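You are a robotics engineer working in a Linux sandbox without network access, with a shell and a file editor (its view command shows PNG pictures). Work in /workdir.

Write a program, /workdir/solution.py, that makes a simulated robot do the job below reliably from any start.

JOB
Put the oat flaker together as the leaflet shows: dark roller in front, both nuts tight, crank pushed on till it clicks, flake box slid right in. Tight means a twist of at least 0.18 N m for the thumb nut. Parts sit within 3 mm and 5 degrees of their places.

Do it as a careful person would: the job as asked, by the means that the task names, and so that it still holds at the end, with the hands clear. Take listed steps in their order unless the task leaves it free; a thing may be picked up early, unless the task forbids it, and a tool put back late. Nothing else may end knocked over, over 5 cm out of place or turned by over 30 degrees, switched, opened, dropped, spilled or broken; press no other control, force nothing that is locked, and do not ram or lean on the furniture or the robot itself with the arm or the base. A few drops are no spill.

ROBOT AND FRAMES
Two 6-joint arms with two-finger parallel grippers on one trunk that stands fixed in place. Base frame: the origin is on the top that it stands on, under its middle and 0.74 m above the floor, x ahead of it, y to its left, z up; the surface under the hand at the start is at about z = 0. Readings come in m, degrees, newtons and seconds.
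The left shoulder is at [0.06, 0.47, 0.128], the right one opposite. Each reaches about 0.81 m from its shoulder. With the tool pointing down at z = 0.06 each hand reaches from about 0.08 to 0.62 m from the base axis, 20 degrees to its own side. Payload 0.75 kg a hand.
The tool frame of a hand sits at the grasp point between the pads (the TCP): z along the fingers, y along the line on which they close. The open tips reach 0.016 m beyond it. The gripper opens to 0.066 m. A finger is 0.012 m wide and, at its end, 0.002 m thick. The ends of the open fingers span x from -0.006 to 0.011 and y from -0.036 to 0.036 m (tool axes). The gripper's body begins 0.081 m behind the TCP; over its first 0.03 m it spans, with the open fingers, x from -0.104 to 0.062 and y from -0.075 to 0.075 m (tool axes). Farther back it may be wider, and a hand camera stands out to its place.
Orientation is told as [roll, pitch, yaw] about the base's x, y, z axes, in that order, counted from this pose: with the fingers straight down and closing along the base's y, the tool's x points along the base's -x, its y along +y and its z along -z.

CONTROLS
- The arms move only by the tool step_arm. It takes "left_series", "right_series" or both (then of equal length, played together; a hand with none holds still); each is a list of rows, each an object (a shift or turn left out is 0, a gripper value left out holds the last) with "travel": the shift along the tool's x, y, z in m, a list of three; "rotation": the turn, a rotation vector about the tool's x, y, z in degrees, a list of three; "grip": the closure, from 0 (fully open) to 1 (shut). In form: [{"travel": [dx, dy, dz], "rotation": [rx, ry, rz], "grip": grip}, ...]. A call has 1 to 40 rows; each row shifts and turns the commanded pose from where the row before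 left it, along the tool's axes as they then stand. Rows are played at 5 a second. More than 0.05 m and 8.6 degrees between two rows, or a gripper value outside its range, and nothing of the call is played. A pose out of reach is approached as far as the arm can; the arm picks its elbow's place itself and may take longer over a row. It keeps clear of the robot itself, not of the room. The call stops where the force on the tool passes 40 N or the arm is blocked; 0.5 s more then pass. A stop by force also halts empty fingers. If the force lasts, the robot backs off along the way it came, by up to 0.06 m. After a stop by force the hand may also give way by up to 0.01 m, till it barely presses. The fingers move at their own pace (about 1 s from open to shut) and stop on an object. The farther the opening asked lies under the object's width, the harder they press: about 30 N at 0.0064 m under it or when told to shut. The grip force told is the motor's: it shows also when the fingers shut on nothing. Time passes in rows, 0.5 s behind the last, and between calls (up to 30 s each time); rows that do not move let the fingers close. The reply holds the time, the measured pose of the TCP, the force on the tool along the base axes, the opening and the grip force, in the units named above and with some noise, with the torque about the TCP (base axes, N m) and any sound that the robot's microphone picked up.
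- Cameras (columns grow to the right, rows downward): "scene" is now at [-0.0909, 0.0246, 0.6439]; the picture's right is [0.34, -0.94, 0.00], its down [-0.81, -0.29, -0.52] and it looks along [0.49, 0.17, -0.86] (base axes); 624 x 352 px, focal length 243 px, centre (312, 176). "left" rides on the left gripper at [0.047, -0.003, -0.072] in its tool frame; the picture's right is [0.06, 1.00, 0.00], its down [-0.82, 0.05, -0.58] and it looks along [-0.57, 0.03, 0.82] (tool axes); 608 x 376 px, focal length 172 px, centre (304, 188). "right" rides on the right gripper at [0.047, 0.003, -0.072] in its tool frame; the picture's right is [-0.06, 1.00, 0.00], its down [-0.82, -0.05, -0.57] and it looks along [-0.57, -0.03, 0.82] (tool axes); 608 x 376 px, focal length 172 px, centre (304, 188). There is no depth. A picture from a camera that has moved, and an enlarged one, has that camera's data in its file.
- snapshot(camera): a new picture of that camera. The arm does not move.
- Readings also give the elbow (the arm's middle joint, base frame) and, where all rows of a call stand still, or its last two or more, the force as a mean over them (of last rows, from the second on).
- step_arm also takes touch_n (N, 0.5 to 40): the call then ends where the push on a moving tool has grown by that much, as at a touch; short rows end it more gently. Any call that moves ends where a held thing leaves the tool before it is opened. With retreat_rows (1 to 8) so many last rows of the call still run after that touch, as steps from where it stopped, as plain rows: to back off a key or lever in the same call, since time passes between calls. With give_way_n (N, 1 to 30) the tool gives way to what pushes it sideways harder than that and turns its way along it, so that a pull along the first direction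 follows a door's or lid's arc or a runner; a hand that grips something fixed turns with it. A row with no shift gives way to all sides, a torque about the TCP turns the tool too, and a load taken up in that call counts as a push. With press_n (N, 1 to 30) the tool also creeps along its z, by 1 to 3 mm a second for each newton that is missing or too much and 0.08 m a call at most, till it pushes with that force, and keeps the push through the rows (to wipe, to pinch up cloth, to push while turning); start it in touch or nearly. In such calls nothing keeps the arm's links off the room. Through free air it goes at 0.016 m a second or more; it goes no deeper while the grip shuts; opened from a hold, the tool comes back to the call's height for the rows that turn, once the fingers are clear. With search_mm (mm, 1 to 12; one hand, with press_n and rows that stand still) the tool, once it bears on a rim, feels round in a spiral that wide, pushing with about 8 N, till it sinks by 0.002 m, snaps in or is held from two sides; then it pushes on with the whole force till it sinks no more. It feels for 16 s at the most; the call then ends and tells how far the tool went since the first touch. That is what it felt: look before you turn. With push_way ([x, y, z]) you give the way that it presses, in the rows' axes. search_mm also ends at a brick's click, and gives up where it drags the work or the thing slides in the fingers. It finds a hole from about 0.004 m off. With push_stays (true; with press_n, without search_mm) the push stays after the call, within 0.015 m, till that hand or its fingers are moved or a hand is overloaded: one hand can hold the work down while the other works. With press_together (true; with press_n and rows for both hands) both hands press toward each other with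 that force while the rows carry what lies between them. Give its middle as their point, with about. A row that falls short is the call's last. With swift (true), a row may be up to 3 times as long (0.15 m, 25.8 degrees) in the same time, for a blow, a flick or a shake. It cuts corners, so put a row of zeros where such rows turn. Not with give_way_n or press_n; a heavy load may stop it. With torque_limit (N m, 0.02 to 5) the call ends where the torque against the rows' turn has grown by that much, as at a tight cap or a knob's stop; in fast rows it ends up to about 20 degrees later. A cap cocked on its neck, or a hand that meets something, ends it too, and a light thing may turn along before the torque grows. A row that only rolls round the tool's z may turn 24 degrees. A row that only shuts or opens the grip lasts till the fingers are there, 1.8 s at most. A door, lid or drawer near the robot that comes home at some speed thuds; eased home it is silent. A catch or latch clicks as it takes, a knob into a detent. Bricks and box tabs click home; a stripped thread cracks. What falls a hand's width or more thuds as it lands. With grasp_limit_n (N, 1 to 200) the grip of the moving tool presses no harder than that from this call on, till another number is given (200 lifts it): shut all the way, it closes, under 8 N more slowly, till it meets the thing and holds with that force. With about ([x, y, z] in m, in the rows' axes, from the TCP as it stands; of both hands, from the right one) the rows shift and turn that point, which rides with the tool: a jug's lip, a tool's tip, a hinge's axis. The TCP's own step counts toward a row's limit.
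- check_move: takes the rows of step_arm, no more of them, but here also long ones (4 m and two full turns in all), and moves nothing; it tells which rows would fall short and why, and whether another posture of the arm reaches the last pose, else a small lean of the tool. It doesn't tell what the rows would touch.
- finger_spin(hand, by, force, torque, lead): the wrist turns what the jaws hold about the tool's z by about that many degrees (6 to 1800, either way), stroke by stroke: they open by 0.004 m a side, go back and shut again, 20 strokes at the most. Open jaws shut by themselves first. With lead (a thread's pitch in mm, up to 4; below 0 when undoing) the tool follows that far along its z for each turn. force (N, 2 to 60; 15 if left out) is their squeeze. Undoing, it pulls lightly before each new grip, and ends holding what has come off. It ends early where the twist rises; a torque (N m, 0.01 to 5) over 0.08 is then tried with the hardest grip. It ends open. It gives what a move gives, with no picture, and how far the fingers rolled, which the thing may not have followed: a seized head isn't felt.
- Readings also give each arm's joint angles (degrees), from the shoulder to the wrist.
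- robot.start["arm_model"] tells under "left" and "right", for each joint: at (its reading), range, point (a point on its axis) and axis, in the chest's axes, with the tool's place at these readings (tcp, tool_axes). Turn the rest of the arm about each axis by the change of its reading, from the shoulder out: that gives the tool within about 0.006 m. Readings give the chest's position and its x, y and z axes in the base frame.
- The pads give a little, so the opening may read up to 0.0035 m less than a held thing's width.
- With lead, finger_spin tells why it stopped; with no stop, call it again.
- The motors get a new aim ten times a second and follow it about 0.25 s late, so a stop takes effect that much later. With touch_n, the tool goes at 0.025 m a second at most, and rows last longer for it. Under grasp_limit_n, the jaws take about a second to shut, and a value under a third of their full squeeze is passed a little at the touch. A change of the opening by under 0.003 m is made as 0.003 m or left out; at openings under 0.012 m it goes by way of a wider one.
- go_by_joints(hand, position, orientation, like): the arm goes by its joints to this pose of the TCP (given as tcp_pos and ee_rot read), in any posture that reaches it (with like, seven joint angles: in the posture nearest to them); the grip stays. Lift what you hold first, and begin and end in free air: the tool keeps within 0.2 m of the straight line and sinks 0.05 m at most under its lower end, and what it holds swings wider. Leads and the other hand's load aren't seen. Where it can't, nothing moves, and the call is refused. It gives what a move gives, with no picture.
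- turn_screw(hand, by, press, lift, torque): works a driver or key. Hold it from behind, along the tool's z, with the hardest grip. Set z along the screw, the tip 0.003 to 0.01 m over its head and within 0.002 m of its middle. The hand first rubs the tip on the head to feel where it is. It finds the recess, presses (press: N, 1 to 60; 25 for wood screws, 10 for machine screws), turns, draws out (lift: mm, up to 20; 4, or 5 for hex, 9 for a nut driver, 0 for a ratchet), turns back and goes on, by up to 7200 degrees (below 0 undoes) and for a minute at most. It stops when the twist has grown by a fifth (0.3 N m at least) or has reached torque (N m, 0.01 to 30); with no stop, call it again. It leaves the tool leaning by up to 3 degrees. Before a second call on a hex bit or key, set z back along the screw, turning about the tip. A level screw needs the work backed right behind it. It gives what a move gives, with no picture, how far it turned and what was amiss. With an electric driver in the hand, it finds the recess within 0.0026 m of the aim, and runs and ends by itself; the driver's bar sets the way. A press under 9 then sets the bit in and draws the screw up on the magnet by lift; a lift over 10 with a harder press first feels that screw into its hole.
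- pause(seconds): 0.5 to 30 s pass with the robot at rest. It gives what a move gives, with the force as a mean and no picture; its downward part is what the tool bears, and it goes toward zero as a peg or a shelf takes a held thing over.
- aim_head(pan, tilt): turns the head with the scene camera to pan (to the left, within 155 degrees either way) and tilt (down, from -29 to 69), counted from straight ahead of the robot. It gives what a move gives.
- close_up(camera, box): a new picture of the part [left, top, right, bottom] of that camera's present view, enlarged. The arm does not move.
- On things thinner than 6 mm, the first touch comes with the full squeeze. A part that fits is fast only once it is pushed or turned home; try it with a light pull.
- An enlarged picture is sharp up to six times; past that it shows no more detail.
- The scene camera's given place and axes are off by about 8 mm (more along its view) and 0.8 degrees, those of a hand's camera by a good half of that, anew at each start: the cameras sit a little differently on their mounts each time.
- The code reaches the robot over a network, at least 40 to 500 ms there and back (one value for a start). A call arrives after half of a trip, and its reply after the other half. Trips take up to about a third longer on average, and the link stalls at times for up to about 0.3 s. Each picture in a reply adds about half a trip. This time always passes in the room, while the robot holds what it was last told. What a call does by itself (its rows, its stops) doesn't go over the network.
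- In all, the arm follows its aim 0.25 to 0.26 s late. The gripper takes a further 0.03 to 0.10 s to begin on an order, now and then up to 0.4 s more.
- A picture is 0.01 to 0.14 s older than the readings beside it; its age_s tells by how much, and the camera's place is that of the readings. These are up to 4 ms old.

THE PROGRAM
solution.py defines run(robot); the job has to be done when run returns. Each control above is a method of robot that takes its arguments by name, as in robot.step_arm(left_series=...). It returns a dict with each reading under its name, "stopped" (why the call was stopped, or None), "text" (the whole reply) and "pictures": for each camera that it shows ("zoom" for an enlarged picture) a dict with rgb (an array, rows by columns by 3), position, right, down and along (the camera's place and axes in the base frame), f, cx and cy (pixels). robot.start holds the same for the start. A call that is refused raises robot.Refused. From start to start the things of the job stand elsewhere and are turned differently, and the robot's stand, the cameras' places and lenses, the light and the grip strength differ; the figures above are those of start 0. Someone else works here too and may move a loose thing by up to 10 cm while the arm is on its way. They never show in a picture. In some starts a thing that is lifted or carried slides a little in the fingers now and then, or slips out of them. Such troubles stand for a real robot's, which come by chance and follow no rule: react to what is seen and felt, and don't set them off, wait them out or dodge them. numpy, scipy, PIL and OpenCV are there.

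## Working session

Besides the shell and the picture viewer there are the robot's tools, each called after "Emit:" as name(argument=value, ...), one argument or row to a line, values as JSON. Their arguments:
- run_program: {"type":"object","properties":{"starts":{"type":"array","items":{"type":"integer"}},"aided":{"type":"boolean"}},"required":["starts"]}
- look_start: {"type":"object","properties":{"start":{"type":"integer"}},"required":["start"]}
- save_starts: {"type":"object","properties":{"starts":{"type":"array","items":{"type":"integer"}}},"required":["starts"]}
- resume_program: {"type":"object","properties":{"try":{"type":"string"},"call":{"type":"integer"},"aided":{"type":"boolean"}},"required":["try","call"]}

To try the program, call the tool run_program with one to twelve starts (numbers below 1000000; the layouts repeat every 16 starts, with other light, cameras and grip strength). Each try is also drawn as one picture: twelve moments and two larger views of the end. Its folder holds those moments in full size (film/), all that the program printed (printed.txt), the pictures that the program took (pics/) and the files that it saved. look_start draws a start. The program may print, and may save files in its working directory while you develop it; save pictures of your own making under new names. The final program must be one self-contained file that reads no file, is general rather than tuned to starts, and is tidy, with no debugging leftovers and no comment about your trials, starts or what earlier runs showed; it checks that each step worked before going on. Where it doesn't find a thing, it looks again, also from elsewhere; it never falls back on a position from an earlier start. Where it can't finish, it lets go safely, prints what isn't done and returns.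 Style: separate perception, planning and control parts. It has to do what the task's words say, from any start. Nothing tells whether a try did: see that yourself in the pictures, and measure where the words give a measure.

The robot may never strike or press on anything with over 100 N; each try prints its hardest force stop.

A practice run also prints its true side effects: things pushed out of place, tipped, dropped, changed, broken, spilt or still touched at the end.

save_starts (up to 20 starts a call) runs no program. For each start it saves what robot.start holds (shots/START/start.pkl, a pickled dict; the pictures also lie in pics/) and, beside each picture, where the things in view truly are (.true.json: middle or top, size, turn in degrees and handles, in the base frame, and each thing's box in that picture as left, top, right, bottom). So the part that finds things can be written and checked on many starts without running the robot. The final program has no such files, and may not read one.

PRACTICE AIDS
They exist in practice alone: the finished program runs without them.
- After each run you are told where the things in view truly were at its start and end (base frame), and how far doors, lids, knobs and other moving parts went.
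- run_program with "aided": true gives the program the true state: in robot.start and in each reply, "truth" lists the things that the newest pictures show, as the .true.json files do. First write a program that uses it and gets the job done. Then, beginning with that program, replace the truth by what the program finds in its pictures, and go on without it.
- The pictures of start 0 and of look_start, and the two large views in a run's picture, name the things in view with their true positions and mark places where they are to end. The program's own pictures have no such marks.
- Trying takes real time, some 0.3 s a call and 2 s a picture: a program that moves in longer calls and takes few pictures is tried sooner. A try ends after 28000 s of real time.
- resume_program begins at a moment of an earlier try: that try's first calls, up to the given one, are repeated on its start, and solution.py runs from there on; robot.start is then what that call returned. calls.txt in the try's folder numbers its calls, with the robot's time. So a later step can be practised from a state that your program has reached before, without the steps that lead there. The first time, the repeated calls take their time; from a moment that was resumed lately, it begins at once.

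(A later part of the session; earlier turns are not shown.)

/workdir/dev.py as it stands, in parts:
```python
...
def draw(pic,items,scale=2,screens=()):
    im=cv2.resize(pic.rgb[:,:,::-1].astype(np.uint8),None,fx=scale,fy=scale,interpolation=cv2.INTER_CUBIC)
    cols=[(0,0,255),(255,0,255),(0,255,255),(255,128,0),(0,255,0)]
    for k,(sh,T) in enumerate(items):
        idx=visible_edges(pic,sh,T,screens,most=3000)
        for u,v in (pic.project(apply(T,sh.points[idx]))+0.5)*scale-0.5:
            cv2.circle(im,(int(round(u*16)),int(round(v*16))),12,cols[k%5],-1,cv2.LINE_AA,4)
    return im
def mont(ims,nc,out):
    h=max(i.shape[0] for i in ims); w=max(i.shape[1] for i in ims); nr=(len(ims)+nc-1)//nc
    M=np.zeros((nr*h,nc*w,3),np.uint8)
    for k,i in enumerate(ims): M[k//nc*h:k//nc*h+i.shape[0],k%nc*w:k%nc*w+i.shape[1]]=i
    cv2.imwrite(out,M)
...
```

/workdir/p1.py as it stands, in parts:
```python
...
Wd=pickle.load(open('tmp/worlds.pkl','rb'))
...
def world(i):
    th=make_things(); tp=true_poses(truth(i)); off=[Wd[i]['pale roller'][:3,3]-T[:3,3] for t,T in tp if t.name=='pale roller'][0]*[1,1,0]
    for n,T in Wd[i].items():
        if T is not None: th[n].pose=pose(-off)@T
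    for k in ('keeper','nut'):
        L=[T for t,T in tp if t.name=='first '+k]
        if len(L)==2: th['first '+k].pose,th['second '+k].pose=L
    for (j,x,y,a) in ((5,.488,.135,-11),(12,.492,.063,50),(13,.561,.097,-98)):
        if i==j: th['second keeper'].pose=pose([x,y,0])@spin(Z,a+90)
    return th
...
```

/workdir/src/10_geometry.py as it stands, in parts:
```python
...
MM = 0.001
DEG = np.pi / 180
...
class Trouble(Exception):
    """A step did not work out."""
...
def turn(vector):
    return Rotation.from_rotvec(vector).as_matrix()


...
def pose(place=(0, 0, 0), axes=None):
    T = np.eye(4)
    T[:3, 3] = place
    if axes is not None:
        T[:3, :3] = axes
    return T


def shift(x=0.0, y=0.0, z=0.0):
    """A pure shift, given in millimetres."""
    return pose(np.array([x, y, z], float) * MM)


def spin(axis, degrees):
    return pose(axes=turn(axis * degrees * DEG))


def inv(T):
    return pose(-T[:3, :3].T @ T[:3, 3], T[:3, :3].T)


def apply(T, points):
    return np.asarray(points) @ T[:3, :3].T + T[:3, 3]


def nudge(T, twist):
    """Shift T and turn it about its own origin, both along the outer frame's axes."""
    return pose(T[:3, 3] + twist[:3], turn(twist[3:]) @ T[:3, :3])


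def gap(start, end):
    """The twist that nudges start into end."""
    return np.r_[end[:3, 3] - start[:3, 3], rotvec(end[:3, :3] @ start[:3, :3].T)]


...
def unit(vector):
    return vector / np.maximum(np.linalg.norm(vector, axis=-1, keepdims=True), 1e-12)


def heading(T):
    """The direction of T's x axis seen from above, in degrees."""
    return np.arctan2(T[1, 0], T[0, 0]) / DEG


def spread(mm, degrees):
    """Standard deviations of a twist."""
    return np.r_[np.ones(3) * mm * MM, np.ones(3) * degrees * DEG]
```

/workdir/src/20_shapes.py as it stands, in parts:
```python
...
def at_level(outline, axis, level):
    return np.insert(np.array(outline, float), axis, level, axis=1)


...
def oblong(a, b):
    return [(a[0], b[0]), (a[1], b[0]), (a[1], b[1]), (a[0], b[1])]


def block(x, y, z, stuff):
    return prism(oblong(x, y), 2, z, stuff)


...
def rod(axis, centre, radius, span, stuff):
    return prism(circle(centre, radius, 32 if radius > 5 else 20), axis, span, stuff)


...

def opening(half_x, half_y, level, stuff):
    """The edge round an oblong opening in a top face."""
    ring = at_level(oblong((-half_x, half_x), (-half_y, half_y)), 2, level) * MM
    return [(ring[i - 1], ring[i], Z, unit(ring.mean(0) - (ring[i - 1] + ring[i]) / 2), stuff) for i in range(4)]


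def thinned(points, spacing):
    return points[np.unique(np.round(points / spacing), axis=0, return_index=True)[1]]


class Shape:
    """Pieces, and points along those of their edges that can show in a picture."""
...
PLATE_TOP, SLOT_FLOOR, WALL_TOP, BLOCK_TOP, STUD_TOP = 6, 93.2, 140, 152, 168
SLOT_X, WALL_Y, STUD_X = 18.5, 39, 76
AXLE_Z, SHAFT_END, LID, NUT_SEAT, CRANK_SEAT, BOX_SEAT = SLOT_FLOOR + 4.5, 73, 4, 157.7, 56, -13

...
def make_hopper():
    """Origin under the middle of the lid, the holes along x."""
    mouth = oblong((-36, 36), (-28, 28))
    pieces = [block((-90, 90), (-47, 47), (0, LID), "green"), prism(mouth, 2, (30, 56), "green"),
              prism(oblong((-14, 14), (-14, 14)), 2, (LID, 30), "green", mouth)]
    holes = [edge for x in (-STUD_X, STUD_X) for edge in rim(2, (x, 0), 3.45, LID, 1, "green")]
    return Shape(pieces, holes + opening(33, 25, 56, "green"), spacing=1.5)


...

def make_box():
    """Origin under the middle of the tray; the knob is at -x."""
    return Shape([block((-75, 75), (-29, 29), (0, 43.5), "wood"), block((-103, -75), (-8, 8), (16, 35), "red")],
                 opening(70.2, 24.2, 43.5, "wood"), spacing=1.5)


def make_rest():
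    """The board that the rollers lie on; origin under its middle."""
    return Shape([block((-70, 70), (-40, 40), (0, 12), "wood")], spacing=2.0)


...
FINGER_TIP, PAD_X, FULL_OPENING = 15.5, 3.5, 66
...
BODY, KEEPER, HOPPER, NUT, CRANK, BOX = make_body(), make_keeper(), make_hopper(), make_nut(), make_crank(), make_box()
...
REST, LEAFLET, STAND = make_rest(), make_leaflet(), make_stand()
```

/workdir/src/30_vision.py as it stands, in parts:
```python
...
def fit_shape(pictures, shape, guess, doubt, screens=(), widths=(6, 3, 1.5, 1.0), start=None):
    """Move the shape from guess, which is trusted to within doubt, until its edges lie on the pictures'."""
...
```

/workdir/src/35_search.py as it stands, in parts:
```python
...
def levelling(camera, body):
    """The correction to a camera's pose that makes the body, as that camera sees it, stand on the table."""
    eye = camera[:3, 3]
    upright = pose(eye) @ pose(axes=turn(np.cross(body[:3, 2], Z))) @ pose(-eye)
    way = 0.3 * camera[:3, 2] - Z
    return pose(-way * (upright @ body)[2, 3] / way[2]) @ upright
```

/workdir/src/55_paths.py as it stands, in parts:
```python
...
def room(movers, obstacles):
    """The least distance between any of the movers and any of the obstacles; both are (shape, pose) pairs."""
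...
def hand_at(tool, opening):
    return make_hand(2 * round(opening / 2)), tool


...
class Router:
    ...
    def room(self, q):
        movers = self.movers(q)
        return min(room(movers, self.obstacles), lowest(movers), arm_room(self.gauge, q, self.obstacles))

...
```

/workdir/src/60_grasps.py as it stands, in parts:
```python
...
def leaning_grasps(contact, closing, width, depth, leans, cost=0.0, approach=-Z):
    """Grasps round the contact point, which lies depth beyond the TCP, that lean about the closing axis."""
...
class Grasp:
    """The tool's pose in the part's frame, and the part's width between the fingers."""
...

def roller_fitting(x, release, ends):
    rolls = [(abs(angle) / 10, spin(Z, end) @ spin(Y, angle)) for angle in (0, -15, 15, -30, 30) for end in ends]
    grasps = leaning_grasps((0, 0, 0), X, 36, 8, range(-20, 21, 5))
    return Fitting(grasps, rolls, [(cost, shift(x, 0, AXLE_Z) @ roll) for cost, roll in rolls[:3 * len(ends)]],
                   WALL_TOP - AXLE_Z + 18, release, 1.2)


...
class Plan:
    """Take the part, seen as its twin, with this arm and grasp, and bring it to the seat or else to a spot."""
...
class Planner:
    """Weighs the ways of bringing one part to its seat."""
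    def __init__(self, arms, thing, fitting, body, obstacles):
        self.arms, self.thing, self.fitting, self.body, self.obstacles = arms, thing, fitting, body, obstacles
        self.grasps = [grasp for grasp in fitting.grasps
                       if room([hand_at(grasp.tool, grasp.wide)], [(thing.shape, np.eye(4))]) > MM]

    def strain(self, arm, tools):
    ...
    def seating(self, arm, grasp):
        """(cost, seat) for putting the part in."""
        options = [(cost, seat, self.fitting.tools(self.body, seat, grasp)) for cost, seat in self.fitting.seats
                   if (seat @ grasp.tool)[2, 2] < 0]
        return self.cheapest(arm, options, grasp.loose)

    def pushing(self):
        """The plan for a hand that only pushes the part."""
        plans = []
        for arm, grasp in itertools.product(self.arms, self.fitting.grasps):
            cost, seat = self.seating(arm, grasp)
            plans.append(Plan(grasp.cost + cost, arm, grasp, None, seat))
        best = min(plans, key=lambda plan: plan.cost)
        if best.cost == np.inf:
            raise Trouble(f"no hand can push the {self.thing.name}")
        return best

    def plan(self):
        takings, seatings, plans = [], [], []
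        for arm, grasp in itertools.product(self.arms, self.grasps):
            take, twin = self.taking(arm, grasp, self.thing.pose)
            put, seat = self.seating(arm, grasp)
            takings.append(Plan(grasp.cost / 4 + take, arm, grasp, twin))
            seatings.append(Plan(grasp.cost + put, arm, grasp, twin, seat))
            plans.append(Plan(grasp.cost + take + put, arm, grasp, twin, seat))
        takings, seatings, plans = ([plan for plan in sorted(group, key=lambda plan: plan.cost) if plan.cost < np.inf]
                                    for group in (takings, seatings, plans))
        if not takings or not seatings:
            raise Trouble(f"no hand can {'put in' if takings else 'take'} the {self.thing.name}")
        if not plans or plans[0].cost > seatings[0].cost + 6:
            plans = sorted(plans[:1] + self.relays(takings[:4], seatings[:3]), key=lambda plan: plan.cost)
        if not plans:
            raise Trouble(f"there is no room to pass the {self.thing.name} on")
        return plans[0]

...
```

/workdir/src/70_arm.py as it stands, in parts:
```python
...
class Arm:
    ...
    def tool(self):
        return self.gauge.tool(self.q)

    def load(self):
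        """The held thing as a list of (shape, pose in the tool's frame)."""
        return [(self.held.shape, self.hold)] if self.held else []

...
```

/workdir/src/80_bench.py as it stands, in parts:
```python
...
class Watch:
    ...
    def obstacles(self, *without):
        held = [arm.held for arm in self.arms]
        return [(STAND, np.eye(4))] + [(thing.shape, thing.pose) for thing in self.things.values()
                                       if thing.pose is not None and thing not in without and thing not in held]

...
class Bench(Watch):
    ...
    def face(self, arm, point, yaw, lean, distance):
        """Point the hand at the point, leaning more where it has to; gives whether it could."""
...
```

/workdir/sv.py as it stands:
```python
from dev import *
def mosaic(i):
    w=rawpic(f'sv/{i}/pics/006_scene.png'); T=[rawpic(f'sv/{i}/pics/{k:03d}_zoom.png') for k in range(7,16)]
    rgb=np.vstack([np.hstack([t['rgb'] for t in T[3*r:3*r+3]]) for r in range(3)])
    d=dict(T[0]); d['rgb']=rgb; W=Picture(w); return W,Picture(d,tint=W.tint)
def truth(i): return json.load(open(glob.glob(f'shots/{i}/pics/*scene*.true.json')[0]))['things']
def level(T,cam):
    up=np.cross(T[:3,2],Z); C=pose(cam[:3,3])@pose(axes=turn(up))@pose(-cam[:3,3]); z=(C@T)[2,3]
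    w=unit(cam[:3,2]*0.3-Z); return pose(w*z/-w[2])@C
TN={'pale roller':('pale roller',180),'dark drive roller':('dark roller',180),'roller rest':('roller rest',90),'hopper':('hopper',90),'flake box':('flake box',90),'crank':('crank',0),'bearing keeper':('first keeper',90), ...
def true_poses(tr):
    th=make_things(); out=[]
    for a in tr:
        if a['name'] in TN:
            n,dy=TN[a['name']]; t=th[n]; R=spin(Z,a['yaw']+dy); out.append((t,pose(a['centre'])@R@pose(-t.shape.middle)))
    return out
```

```bash
cd /workdir; cat > q1.py <<'E'
from p1 import *
FOOT=Shape([rod(2,(0,0),52,(0,25),'white')],spacing=2.0)
ims=[]
for i in range(16):
    W,M=mosaic(i); Bw=Wd[i]['body']; Bt=world(i)['body'].pose
    f=fit_shape([M],BODY,Bw,spread(15,3),[],(12,8,6,4,3,2,1.5,1,1)); fix=levelling(M.camera,f.pose); B=fix@f.pose
    M.camera=fix@M.camera; W.camera=fix@W.camera
    true=np.round((Bt[:2,3]/MM-[20,0])/50)*50+[20,0]
    off=B[:2,3]/MM-true
    mast=Shape(STAND.pieces[1:3],spacing=30)
    T0=shift(*off)
    if i in (0,4,9): ims.append(draw(M,[(FOOT,T0),(Shape(STAND.pieces[1:3],spacing=2),T0)],1)[800:,700:1200])
    g=fit_shape([W],FOOT,np.eye(4),spread(12,0.01)*[1,1,0.01,1,1,1],[],(6,4,3,2,1.5,1,1))
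    print(i,'%.2f'%f.support,'off',off.round(1),'yaw %.1f'%heading(B),'foot',(g.pose[:2,3]/MM).round(1),'%.2f %d'%(g.support,g.count))
mont(ims,3,'tmp/m.jpg')
E
python q1.py
```

```text
0 0.96 off [13.5 -5.1] yaw -0.2 foot [4.7 8.1] 0.78 180
1 0.96 off [ 5.  -7.9] yaw -0.7 foot [ 6.  -5.4] 0.73 180
2 0.95 off [-0.   2.2] yaw 0.5 foot [ 1.2 -2.3] 0.79 175
3 0.93 off [-4.   4.9] yaw 0.7 foot [-3.5  0.1] 0.88 160
4 0.94 off [-10.5  -2. ] yaw 0.1 foot [-7.7 -2.8] 0.88 160
5 0.96 off [-2.3  8.2] yaw 0.0 foot [0.5 7.2] 0.82 175
6 0.63 off [-43.5  -2.3] yaw -0.0 foot [-13.8  11.9] 0.70 160
7 0.95 off [ 1.3 -0.7] yaw -0.6 foot [2.3 1.8] 0.79 170
8 0.95 off [-12.3   7.4] yaw 0.6 foot [-9.6  3.1] 0.80 160
9 0.95 off [-1.  -1.8] yaw 0.5 foot [ 1.3 -4.2] 0.80 170
10 0.97 off [ 4.6 -0.6] yaw -0.1 foot [3.8 0.6] 0.74 180
11 0.93 off [-0.7  4. ] yaw 0.4 foot [1.6 1.4] 0.81 170
12 0.96 off [ 4.7 -3.2] yaw -0.7 foot [ 6.2 -1. ] 0.77 180
13 0.96 off [-3.8 -3.9] yaw -0.5 foot [-7.6  1.6] 0.72 160
14 0.94 off [-2.  10.8] yaw 0.3 foot [-3.5  8.1] 0.79 160
15 0.93 off [-6.5 11.1] yaw 0.7 foot [-3.7  6.7] 0.81 160
```

View /workdir/tmp/m.jpg

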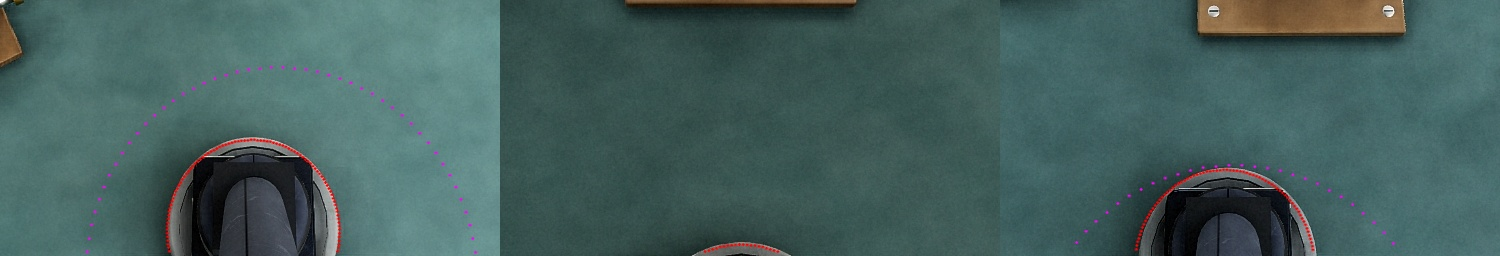

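```bash
cd /workdir; python - <<'E'
from dev import *
import __main__
for f in ('runs/038_start4/s8.state','runs/011_start4/s5.state','runs/011_start4/s1.state'):
    st=pickle.load(open(f,'rb'))
    B=st['things']['body']['pose']; print(f,B[:2,3]/MM,heading(B))
    for d,x,P,h in st['arms']:
        print(d['side'],'foot',(x[12:15]/MM).round(1),'yaw %.2f'%(x[15]/DEG),'sd',(np.sqrt(np.diag(P))[12:15]/MM).round(1),'%.2f'%(np.sqrt(P[15,15])/DEG),'offs',(x[:6]/DEG).round(1), 'shoulder shift',((apply(pose(x[12:15],turn(Z*x[15])),[.06,.47 if d['side']=='left' else -.47,0])-[.06,.47 if d['side']=='left' else -.47,0])/MM).round(1))
E
grep -n "head pan" -r runs/038_start4/log.txt | head -2; python -c "
import json
for i in (0,4,9): print(json.load(open(f'/workdir/sv/{i}/pics/006_scene.json')))"
```

```text
runs/038_start4/s8.state [310.6608  -1.9309] 0.06387374826151382
left foot [-3.9 -2.9  0.6] yaw 0.29 sd [6.  1.4 1.3] 0.73 offs [-0.   0.1  0.1  0.5  0.6 -3.3] shoulder shift [-6.3 -2.6  0.6]
right foot [-5.9 -3.  -1.1] yaw -0.39 sd [6.  1.2 1.3] 0.72 offs [ 0.2 -0.  -0.4  1.   0.3 -2.7] shoulder shift [-9.1 -3.4 -1.1]
runs/011_start4/s5.state [310.6608  -1.9309] 0.06387374826151382
left foot [-3.9 -2.9  0.6] yaw 0.29 sd [6.  1.4 1.3] 0.73 offs [-0.   0.1  0.1  0.5  0.6 -3.3] shoulder shift [-6.3 -2.6  0.6]
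right foot [-5.6 -2.4 -0.6] yaw -0.39 sd [6.2 3.2 3. ] 0.75 offs [ 0.3  0.2 -0.6  1.   0.6 -2.5] shoulder shift [-8.8 -2.8 -0.6]
runs/011_start4/s1.state [310.6608  -1.9309] 0.06387374826151382
left foot [-3.7 -3.4  0.3] yaw 0.26 sd [6.1 2.2 1.8] 0.74 offs [ 0.   0.1  0.   0.4  0.8 -3.2] shoulder shift [-5.8 -3.2  0.3]
right foot [0. 0. 0.] yaw 0.00 sd [10. 10.  4.] 1.00 offs [0. 0. 0. 0. 0. 0.] shoulder shift [0. 0. 0.]
{'position': [-0.0857, 0.0001, 0.6449], 'right': [0.0016, -1.0, 0.0], 'down': [-0.8489, -0.0014, -0.5286], 'along': [0.5286, 0.0009, -0.8489], 'f': 242.8, 'cx': 312.0, 'cy': 176.0, 'age_s': 0.034}
{'position': [-0.0854, 0.0001, 0.6451], 'right': [0.0007, -1.0, 0.0], 'down': [-0.8473, -0.0006, -0.531], 'along': [0.531, 0.0004, -0.8473], 'f': 280.6, 'cx': 312.0, 'cy': 176.0, 'age_s': 0.087}
{'position': [-0.0856, 0.0001, 0.6451], 'right': [0.0011, -1.0, 0.0], 'down': [-0.8482, -0.0009, -0.5296], 'along': [0.5296, 0.0006, -0.8482], 'f': 247.6, 'cx': 312.0, 'cy': 176.0, 'age_s': 0.029}
```

```bash
cd /workdir; python - <<'E'
p='src/20_shapes.py'; s=open(p).read()
s=s.replace("CRANK_SEAT, BOX_SEAT = SLOT_FLOOR + 4.5, 73, 4, 157.7, 56, -13","CRANK_SEAT = SLOT_FLOOR + 4.5, 73, 4, 157.7, 56\nMOUTH, CHANNEL = -90, 152")
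old=s[s.index("def opening("):s.index("def thinned")]
new='''def opening(x, y, level, stuff):
    """The edge round an oblong opening in a top face."""
    ring = at_level(oblong(x, y), 2, level) * MM
    return [(ring[i - 1], ring[i], Z, unit(ring.mean(0) - (ring[i - 1] + ring[i]) / 2), stuff) for i in range(4)]


'''
s=s.replace(old,new).replace('opening(33, 25, 56, "green")','opening((-33, 33), (-25, 25), 56, "green")')
old=s[s.index("def make_box"):s.index("def make_rest")]
new='''def make_box():
    """Origin under the middle of the tray's nose; the knob is at -x."""
    return Shape([block((-150, 0), (-29, 29), (0, 43.5), "wood"), block((-178, -150), (-8, 8), (16, 35), "red")],
                 opening((-145.2, -4.8), (-24.2, 24.2), 43.5, "wood"), spacing=1.5)


'''
s=s.replace(old,new); open(p,'w').write(s)

p='src/60_grasps.py'; s=open(p).read()
s=s.replace('''def roller_fitting(''','''class BoxFitting(Fitting):
    """The box is started into its channel by depth mm. Where the robot's mast is in the way, its tail is swung to one
    side (+1 or -1) at first. Until it is set down, it is held over the mast's foot."""

    LIFT = 24

    def __init__(self, grasps, depth, side):
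        super().__init__(grasps, [(0, np.eye(4))], [(0, shift(MOUTH + CHANNEL, 0, PLATE_TOP))],
                         CHANNEL + 5 * abs(side), CHANNEL - depth, 1.0, -X)
        self.side = side

    def lying(self, body, seat, mm):
        depth = CHANNEL - mm
        yaw = self.side * np.interp(depth, (-25, 0, 20, 60), (18, 11, 6, 0))
        pivot = shift(-max(depth, 0) / 2)
        return super().off(body, seat, mm) @ pivot @ spin(Z, yaw) @ inv(pivot)

    def off(self, body, seat, mm):
        return pose(self.LIFT * MM * Z) @ self.lying(body, seat, mm)

    def places(self, body, seat):
        way = np.linspace(self.release, self.entry + 22, 5)
        return [self.lying(body, seat, self.release)] + [self.off(body, seat, mm) for mm in way]

    def tools(self, body, seat, grasp):
        return [T @ grasp.tool for T in self.places(body, seat)]


def box_fittings():
    """Ways to start the box, each with its cost."""
    grasps = [grasp for x in range(-78, -103, -6)
              for grasp in leaning_grasps((x, 0, 30), Y, 58, 10, (0, -8, 8, -16, 16, -24, 24, -32, 32), (-78 - x) / 10)]
    return [((50 - depth) / 10 + abs(side), BoxFitting(grasps, depth, side))
            for depth in (50, 40, 30, 22) for side in (0, 1, -1)]


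def box_pushing(body, box):
    """Shut fingertips on the knob, from where the box lies till it is home."""
    grasps = []
    for aside, down, roll in itertools.product((0, -25, 25, -50, 50, -70, 70), (35, 50, 65), range(0, 360, 90)):
        frame = shift(-178, 0, 21) @ spin(Z, aside) @ spin(Y, 90 + down) @ spin(Z, roll)
        cost = abs(aside) / 30 + abs(down - 50) / 30 + (roll % 180) / 90
        grasps.append(Grasp(frame @ shift(-PAD_X, 0, -FINGER_TIP), 0, cost))
    return Pushing(grasps, inv(body) @ box, shift(MOUTH + CHANNEL, 0, PLATE_TOP))


class Pushing(Fitting):
    """The fingers come up to a part that lies at the pose start in the body's frame, and follow it to its seat."""

    def __init__(self, grasps, start, seat):
        super().__init__(grasps, [], [(0, seat)], (seat - start)[0, 3] / MM, 0, 0, -X)
        self.start = start

    def off(self, body, seat, mm):
        part = np.clip(mm / max(self.entry, 1), 0, 1)
        return body @ pose(self.way * (mm - part * self.entry) * MM) @ nudge(seat, gap(seat, self.start) * part)

    def tools(self, body, seat, grasp):
        tools = [self.off(body, seat, mm) @ grasp.tool for mm in np.linspace(-3, self.entry + 10, 4)]
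        return tools + [self.approach(tools[-1])]

    @staticmethod
    def approach(tool):
        return pose(0.02 * Z) @ tool @ shift(z=-15)


def roller_fitting(''')
s=s.replace('''    def pushing(self):
        """The plan for a hand that only pushes the part."""
        plans = []
        for arm, grasp in itertools.product(self.arms, self.fitting.grasps):
            cost, seat = self.seating(arm, grasp)
            plans.append(Plan(grasp.cost + cost, arm, grasp, None, seat))
        best = min(plans, key=lambda plan: plan.cost)
        if best.cost == np.inf:
            raise Trouble(f"no hand can push the {self.thing.name}")
        return best
''','''    def best_seating(self, bound=np.inf):
        """The best plan, if any costs less than bound, for a hand that need not take the part from anywhere."""
        best = Plan(bound, None, None, None)
        for grasp, arm in itertools.product(sorted(self.fitting.grasps, key=lambda grasp: grasp.cost), self.arms):
            if grasp.cost < best.cost:
                cost, seat = self.seating(arm, grasp)
                best = min(best, Plan(grasp.cost + cost, arm, grasp, None, seat), key=lambda plan: plan.cost)
        return best if best.arm else None

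    def pushing(self):
        plan = self.best_seating()
        if plan is None:
            raise Trouble(f"no hand can push the {self.thing.name}")
        return plan
''')
s=s.replace('''        self.grasps = [grasp for grasp in fitting.grasps
                       if room([hand_at(grasp.tool, grasp.wide)], [(thing.shape, np.eye(4))]) > MM]
''','')
s=s.replace("        for arm, grasp in itertools.product(self.arms, self.grasps):\n            take,","""        grasps = [grasp for grasp in self.fitting.grasps
                  if room([hand_at(grasp.tool, grasp.wide)], [(self.thing.shape, np.eye(4))]) > MM]
        for arm, grasp in itertools.product(self.arms, grasps):
            take,""")
s+='''

def choose_box_fitting(arms, thing, body, obstacles):
    """The way to start the box that leaves it and the hand the most room."""
    best, least = None, np.inf
    for cost, fitting in box_fittings():
        places = [(BOX, T) for T in fitting.places(body, fitting.seats[0][1])]
        clear = room(places, [obstacle for obstacle in obstacles if obstacle[0] is not BODY]) / MM
        cost += max(0, 18 - clear) / 3 + 2 * max(0, 5 - clear)
        plan = Planner(arms, thing, fitting, body, obstacles).best_seating(least - cost)
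        if plan:
            best, least = fitting, cost + plan.cost
    if best is None:
        raise Trouble("there is no room to start the box")
    return best
'''
open(p,'w').write(s)

p='src/80_bench.py'; s=open(p).read()
s=s.replace('''        return [(STAND, np.eye(4))] + [(thing.shape, thing.pose) for thing in self.things.values()
                                       if thing.pose is not None and thing not in without and thing not in held]''','''        feet = [apply(arm.gauge.foot, arm.linkage.shoulder) - arm.linkage.shoulder for arm in self.arms]
        things = [thing for thing in self.things.values() if thing not in without and thing not in held]
        return [(STAND, pose(np.mean(feet, axis=0)))] + [(t.shape, t.pose) for t in things if t.pose is not None]''')
open(p,'w').write(s)
s=open('p1.py').read()
s=s.replace("    for k in ('keeper','nut'):","    th['flake box'].pose=th['flake box'].pose@shift(75)\n    for k in ('keeper','nut'):")
open('p1.py','w').write(s)
E
cat > p4.py <<'E'
from p1 import *
for i in map(int,sys.argv[1:] or range(16)):
    th=world(i); B=th['body'].pose; t0=time.time(); line='body %.0f %.0f'%tuple(B[:2,3]/MM)
    th['hopper'].pose=B@shift(z=BLOCK_TOP)
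    for n,x in (('first nut',-76),('second nut',76)): th[n].pose=B@shift(x,0,NUT_SEAT)
    for n in ('first keeper','second keeper','pale roller','dark roller'): th[n].pose=None
    th['crank'].pose=B@shift(-SLOT_X,-56,AXLE_Z)@spin(Y,90)
    t=th['flake box']; obs=[(STAND,np.eye(4))]+[(o.shape,o.pose) for o in th.values() if o is not t and o.pose is not None]
    try:
        f=choose_box_fitting(arms,t,B,obs); line+=' d%d s%d clear %.0f'%(CHANNEL-f.release,f.side,room([(BOX,T) for T in f.places(B,f.seats[0][1])],[o for o in obs if o[0] is not BODY])/MM)
        for k in range(3):
            p=Planner(arms,t,f,B,obs).plan()
            line+=' | %s%.1f'%(p.arm.side[0],p.cost)
            if p.spot is None:
                T=p.grasp.tool; line+=' at %.0f x%.0f z%.2f room %.0f'%((T@shift(PAD_X,0,10))[0,3]/MM,T[0,0],T[0,2],room([hand_at(T,66) for T in f.tools(B,p.seat,p.grasp)],obs)/MM); break
            t.pose=p.spot
        g=box_pushing(B,f.lying(B,p.seat,f.release)); p=Planner(arms,t,g,B,obs).pushing()
        line+=' || push %s%.1f z%s x%s'%(p.arm.side[0],p.cost,p.grasp.tool[:3,2].round(1),p.grasp.tool[:3,0].round(1))
    except Trouble as e: line+=' '+str(e)
    print(i,'%.0fs'%(time.time()-t0),line)
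E
python p4.py
```

```text
0 3s body 320 100 d50 s0 clear 19 | l2.1 at -78 x1 z0.53 room 14 || push l0.8 z[ 0.6 -0.3 -0.8] x[ 0.7 -0.3  0.6]
1 3s body 368 98 d50 s0 clear 27 | l2.1 at -78 x1 z0.53 room 14 || push l0.0 z[ 0.6  0.  -0.8] x[-0.8  0.  -0.6]
2 3s body 321 99 d50 s0 clear 27 | l2.1 at -78 x1 z0.53 room 14 || push l0.8 z[ 0.6 -0.3 -0.8] x[ 0.7 -0.3  0.6]
3 15s body 272 -50 d30 s1 clear 7 | l3.4 at -84 x1 z0.14 room 5 || push r2.2 z[ 0.5  0.6 -0.6] x[-0.4 -0.4 -0.8]
4 17s body 321 -0 d40 s-1 clear 5 | l3.0 at -78 x-1 z0.53 room 9 no hand can push the flake box
5 3s body 320 99 d50 s0 clear 27 | l2.1 at -78 x1 z0.53 room 14 || push l0.8 z[ 0.6 -0.3 -0.8] x[ 0.7 -0.3  0.6]
6 7s body 370 49 d50 s-1 clear 26 | l2.1 at -78 x1 z0.53 room 13 || push l1.5 z[ 0.6 -0.3 -0.8] x[-0.7  0.3 -0.6]
7 8s body 369 49 d50 s-1 clear 18 | l2.1 at -78 x1 z0.53 room 13 || push l1.3 z[ 0.6 -0.3 -0.8] x[ 0.7 -0.3  0.6]
8 7s body 323 50 d50 s-1 clear 26 | l2.4 at -78 x1 z0.53 room 11 || push l2.2 z[ 0.5 -0.6 -0.6] x[-0.4  0.4 -0.8]
9 13s body 272 -49 d22 s1 clear 5 | l2.4 at -78 x1 z0.14 room 6 || push r2.2 z[ 0.5  0.6 -0.6] x[-0.4 -0.4 -0.8]
10 10s body 369 -49 d50 s1 clear 27 | l6.1 | l2.1 at -78 x1 z0.53 room 13 || push r1.5 z[ 0.6  0.3 -0.8] x[-0.7 -0.3 -0.6]
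11 15s body 321 1 d40 s1 clear 5 | l5.8 at -78 x-1 z0.53 room 10 no hand can push the flake box
12 8s body 319 49 d40 s-1 clear 25 | l1.6 at -78 x1 z0.41 room 12 || push l2.2 z[ 0.5 -0.6 -0.6] x[-0.4  0.4 -0.8]
13 8s body 369 49 d50 s-1 clear 26 | l3.0 at -90 x1 z0.41 room 12 || push l1.3 z[ 0.6 -0.3 -0.8] x[ 0.7 -0.3  0.6]
14 8s body 371 50 d50 s-1 clear 26 | l2.1 at -78 x1 z0.53 room 13 || push l1.4 z[ 0.6 -0.3 -0.8] x[ 0.7 -0.3  0.6]
15 5s body 272 99 d50 s-1 clear 26 | l2.1 at -78 x1 z0.53 room 13 || push l0.8 z[ 0.6 -0.3 -0.8] x[ 0.7 -0.3  0.6]
```

```bash
cd /workdir; cat > p5.py <<'E'
from p1 import *
for i in map(int,sys.argv[1:]):
    th=world(i); B=th['body'].pose
    th['hopper'].pose=B@shift(z=BLOCK_TOP)
    for n,x in (('first nut',-76),('second nut',76)): th[n].pose=B@shift(x,0,NUT_SEAT)
    for n in ('first keeper','second keeper','pale roller','dark roller','crank'): th[n].pose=None
    t=th['flake box']; obs=[(STAND,np.eye(4))]+[(o.shape,o.pose) for o in th.values() if o is not t and o.pose is not None]
    print(i,'rest',th['roller rest'].pose[:2,3]/MM)
    for c,f in box_fittings():
        p=Planner(arms,t,f,B,obs).best_seating()
        print(CHANNEL-f.release,f.side,[round(room([(BOX,T)],obs[:1])/MM) for T in f.places(B,f.seats[0][1])],p and '%s %.1f'%(p.arm.side,p.cost),p and [round(room([hand_at(T,66)],obs)/MM) for T in f.tools(B,p.seat,p.grasp)])
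E
python p5.py 4 6 9
```

```text
4 rest [230.7645 199.9828]
50 0 [50, 50, 33, 21, 11, -7] left 4.9 [5, 19, 28, 35, 21, 4]
50 1 [50, 50, 31, 21, 16, 5] left 4.0 [8, 23, 29, 27, 10, 9]
50 -1 [50, 50, 31, 21, 15, 5] left 4.1 [8, 23, 29, 27, 9, 8]
40 0 [41, 41, 26, 21, 9, -7] left 4.9 [10, 27, 31, 32, 19, 4]
40 1 [41, 41, 24, 21, 14, 5] left 3.1 [10, 26, 30, 27, 12, 9]
40 -1 [41, 41, 24, 20, 14, 5] left 3.0 [10, 26, 30, 27, 12, 9]
30 0 [31, 31, 21, 19, 6, -7] left 4.9 [15, 28, 35, 28, 16, 4]
30 1 [31, 31, 21, 18, 13, 5] left 3.1 [15, 28, 34, 22, 12, 9]
30 -1 [31, 31, 21, 17, 12, 5] left 3.0 [15, 28, 34, 22, 12, 9]
22 0 [23, 23, 21, 15, 4, -7] left 4.2 [6, 24, 28, 29, 19, 10]
22 1 [22, 22, 21, 17, 10, 5] left 2.4 [7, 6, 12, 10, 10, 16]
22 -1 [22, 22, 21, 16, 11, 5] left 2.4 [7, 6, 12, 9, 9, 15]
6 rest [405.4762 222.1666]
50 0 [50, 50, 50, 50, 46, 31] left 3.6 [11, 27, 33, 39, 50, 37]
50 1 [50, 50, 50, 50, 47, 26] left 3.6 [11, 27, 34, 39, 46, 34]
50 -1 [50, 50, 50, 50, 50, 50] left 2.1 [17, 13, 17, 34, 45, 44]
40 0 [50, 50, 50, 50, 44, 31] left 2.6 [15, 12, 19, 19, 18, 9]
40 1 [50, 50, 50, 50, 44, 26] left 2.7 [10, 26, 30, 38, 45, 41]
40 -1 [50, 50, 50, 50, 50, 50] left 1.6 [13, 12, 18, 21, 41, 50]
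30 0 [50, 50, 50, 50, 42, 31] left 1.3 [12, 11, 16, 19, 30, 19]
30 1 [50, 50, 50, 50, 41, 26] left 1.4 [11, 11, 15, 20, 29, 15]
30 -1 [50, 50, 50, 50, 50, 50] left 1.4 [11, 11, 15, 20, 36, 43]
22 0 [50, 50, 50, 50, 40, 31] left 1.1 [13, 16, 16, 22, 28, 19]
22 1 [50, 50, 50, 50, 39, 26] left 1.3 [13, 11, 16, 23, 27, 15]
22 -1 [50, 50, 50, 50, 50, 50] left 1.3 [13, 11, 16, 23, 36, 43]
9 rest [250.9414 141.9622]
50 0 [14, 21, 12, 5, -2, -13] None None
50 1 [15, 21, 14, 7, 9, 16] left 16.7 [4, 4, 12, 18, 6, -2]
50 -1 [11, 21, 7, -12, -22, -22] None None
40 0 [7, 17, 7, 5, -4, -13] None None
40 1 [12, 20, 9, 6, 10, 16] left 6.2 [3, 3, 11, 18, 12, 3]
40 -1 [4, 13, 1, -18, -22, -22] None None
30 0 [3, 12, 5, 4, -6, -13] left 11.8 [1, 1, 1, 0, 0, 0]
30 1 [11, 13, 8, 6, 11, 16] left 3.7 [5, 5, 12, 17, 14, 4]
30 -1 [-3, 6, -7, -22, -22, -22] None None
22 0 [-1, 5, 5, 1, -8, -13] left 11.2 [3, 3, 1, 0, 0, 0]
22 1 [8, 8, 5, 7, 12, 16] left 2.4 [7, 6, 12, 17, 16, 8]
22 -1 [-3, 0, -14, -22, -22, -22] None None
```

```bash
cd /workdir && ls && wc -l src/*.py x_dev.py && cat build.sh && cat x_dev.py && cat l.sh
```

```text
an1.py
an2.py
an3.py
ba1.py
build.sh
dev.py
dimfit.py
e1.py
e2.py
e3.py
e4.py
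grid.py
k1.py
kp.py
l.sh
m.py
mont.py
p1.py
p2.py
p3.py
p4.py
p5.py
pics
q1.py
runs
s1.py
s2.py
s3.py
s4.py
shots
solution.py
src
start0
sv
sv.py
t1.py
t10.py
t11.py
t12.py
t13.py
t2.py
t3.py
t4.py
t5.py
t6.py
t7.py
t8.py
t9.py
tmp
util.py
x_base.py
x_c1.py
x_c2.py
x_c3.py
x_c4.py
x_c5.py
x_c6.py
x_dev.py
x_e1.py
x_e2.py
x_i1.py
x_k1.py
x_n1.py
x_n2.py
x_n3.py
x_n4.py
x_n5.py
x_rig.py
x_run.py
    93 src/10_geometry.py
   248 src/20_shapes.py
   296 src/30_vision.py
   147 src/35_search.py
   121 src/50_kinematics.py
   114 src/55_paths.py
   316 src/60_grasps.py
   174 src/70_arm.py
   310 src/80_bench.py
   234 src/90_job.py
    58 x_dev.py
  2111 total
#!/bin/bash
# build.sh LAST [run step] ; env X=extra file
cd /workdir
cat src/*.py x_dev.py $X > solution.py
if [ -n "$2" ]; then echo "RESUME=('$2',$3)"; grep "CHECKPOINT s$3" runs/$2/log.txt >&2; else echo "RESUME=None"; fi >> solution.py
echo "LAST=$1" >> solution.py
python -c "import ast;ast.parse(open('solution.py').read())"


import pickle, os, time, traceback
np.set_printoptions(precision=2,suppress=True,linewidth=200)
_log=[]; _n=[0,0.0]; _last=[None]
def fmt(tw): return '[%5.1f %5.1f %5.1f |%5.2f %5.2f %5.2f]'%tuple(np.r_[tw[:3]/MM,tw[3:]/DEG])
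def where(T): return '(%.0f %.0f %.0f %.0f°)'%(*(T[:3,3]/MM),heading(T))
def say(*a,level=0):
    s='%d %3.0f '%tuple(_n)+' '.join(map(str,a)); open('log.txt','a').write(s+'\n')
def keep(pic,items,screens,again=False):
    if not again or _last[0] is None or _last[0][0] is not pic: _last[0]=(pic,cv2.resize(pic.rgb[:,:,::-1].astype(np.uint8),None,fx=2,fy=2,interpolation=cv2.INTER_CUBIC))
    im=_last[0][1]
    for sh,T in items:
        idx=visible_edges(pic,sh,T,screens,most=700)
        for u,v in (pic.project(apply(T,sh.points[idx]))+0.5)*2-0.5: cv2.circle(im,(int(round(u*16)),int(round(v*16))),11,(255,0,0) if sh is BODY else (0,0,255),-1,cv2.LINE_AA,4)
    cv2.imwrite('k%03d.jpg'%_n[0],im)
    pickle.dump(dict(rgb=pic.rgb.astype(np.uint8),camera=pic.camera,f=pic.f,cx=pic.cx+.5,cy=pic.cy+.5,tint=pic.tint,items=[(_name(s),T) for s,T in items],screens=[(_name(s),T,m) for s,T,m in screens]),open('k%03d%s.pkl'%(_n[0],'b'*again),'wb'))
def _name(s):
    for k,v in globals().items():
        if v is s: return k
    return round(s.pieces[0].corners[4:,1].min()*2000-.3)
class Proxy:
    def __init__(s,robot,start): s._r=robot; s.start=start; s.Refused=robot.Refused
    def __getattr__(s,name):
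        def f(**k):
            r=getattr(s._r,name)(**k); _n[0]+=1
            if 'time_s' in r: _n[1]=r['time_s']
            extra=[l for l in r['text'].split('\n') if not l.startswith(('time_s','left_','right_','chest','head pan','left joints','right joints'))] if name not in('snapshot','close_up') else [l for l in r['text'].split('\n') if any(w in l for w in('sound','heard','click','thud','micro'))]
            if extra: say('   !!',name,' / '.join(extra))
            return r
        return f
def dump(job,name):
    st=dict(start=job.robot.start,n=list(_n),job={k:v for k,v in job.__dict__.items() if k not in('robot','arms','things','body','wide')},
        things={n:{k:v for k,v in t.__dict__.items() if k in('pose','seated','clues')}|({'plan':(job.arms.index(t.plan.arm),t.plan.grasp.__dict__,t.plan.twin,t.plan.seat)} if getattr(t,'plan',None) else {}) for n,t in job.things.items()},
        arms=[({k:v for k,v in a.__dict__.items() if k not in('robot','linkage','gauge','held')},a.gauge.state,a.gauge.covariance,a.held and a.held.name) for a in job.arms])
    pickle.dump(st,open(name+'.state','wb')); say('CHECKPOINT',name,'call',_n[0])
def restore(robot,path):
    st=pickle.load(open(path,'rb')); job=Job(Proxy(robot,st['start'])); job.__dict__.update(st['job']); _n[:]=st['n']
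    for n,d in st['things'].items(): job.things[n].__dict__.update(d)
    for a,(d,x,P,h) in zip(job.arms,st['arms']): a.__dict__.update(d); a.gauge._set(x); a.gauge.covariance=P; a.held=h and job.things[h]
    for t in job.things.values():
        if getattr(t,'plan',None):
            a,g,tw,se=t.plan; G=Grasp(g['tool'],g['width'],g['cost']); t.plan=Plan(0,job.arms[a],G,tw,se)
    for a in job.arms:
        a.clicked=getattr(a,'clicked',False)
        if a.held and getattr(a,'taken',None) is None: a.taken=a.hold
    job.picture(None)
    return job
def run(robot):
    if RESUME: job=restore(robot,'/workdir/runs/%s/s%d.state'%RESUME)
    else: job=Job(Proxy(robot,dict(robot.start)))
    try:
        for i,step in enumerate(job.steps()):
            if RESUME and i<={20:5,21:6,40:7,41:7,42:7,43:7,44:7,45:7}.get(RESUME[1],RESUME[1]) or i>LAST: continue
            job.insist(step); dump(job,'s%d'%i)
        if 'extra' in globals(): extra(job)
    except Exception: 
        say(traceback.format_exc()); print(traceback.format_exc()[-150:])
#!/bin/bash
# l.sh [run] [grep -v pattern]
d=$(ls -d /workdir/runs/${1}* | tail -1); echo $d
grep -vE "  move${2:+|$2}" $d/log.txt | sed 's/  */ /g; s/\[ /[/g' | cut -c1-170
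```

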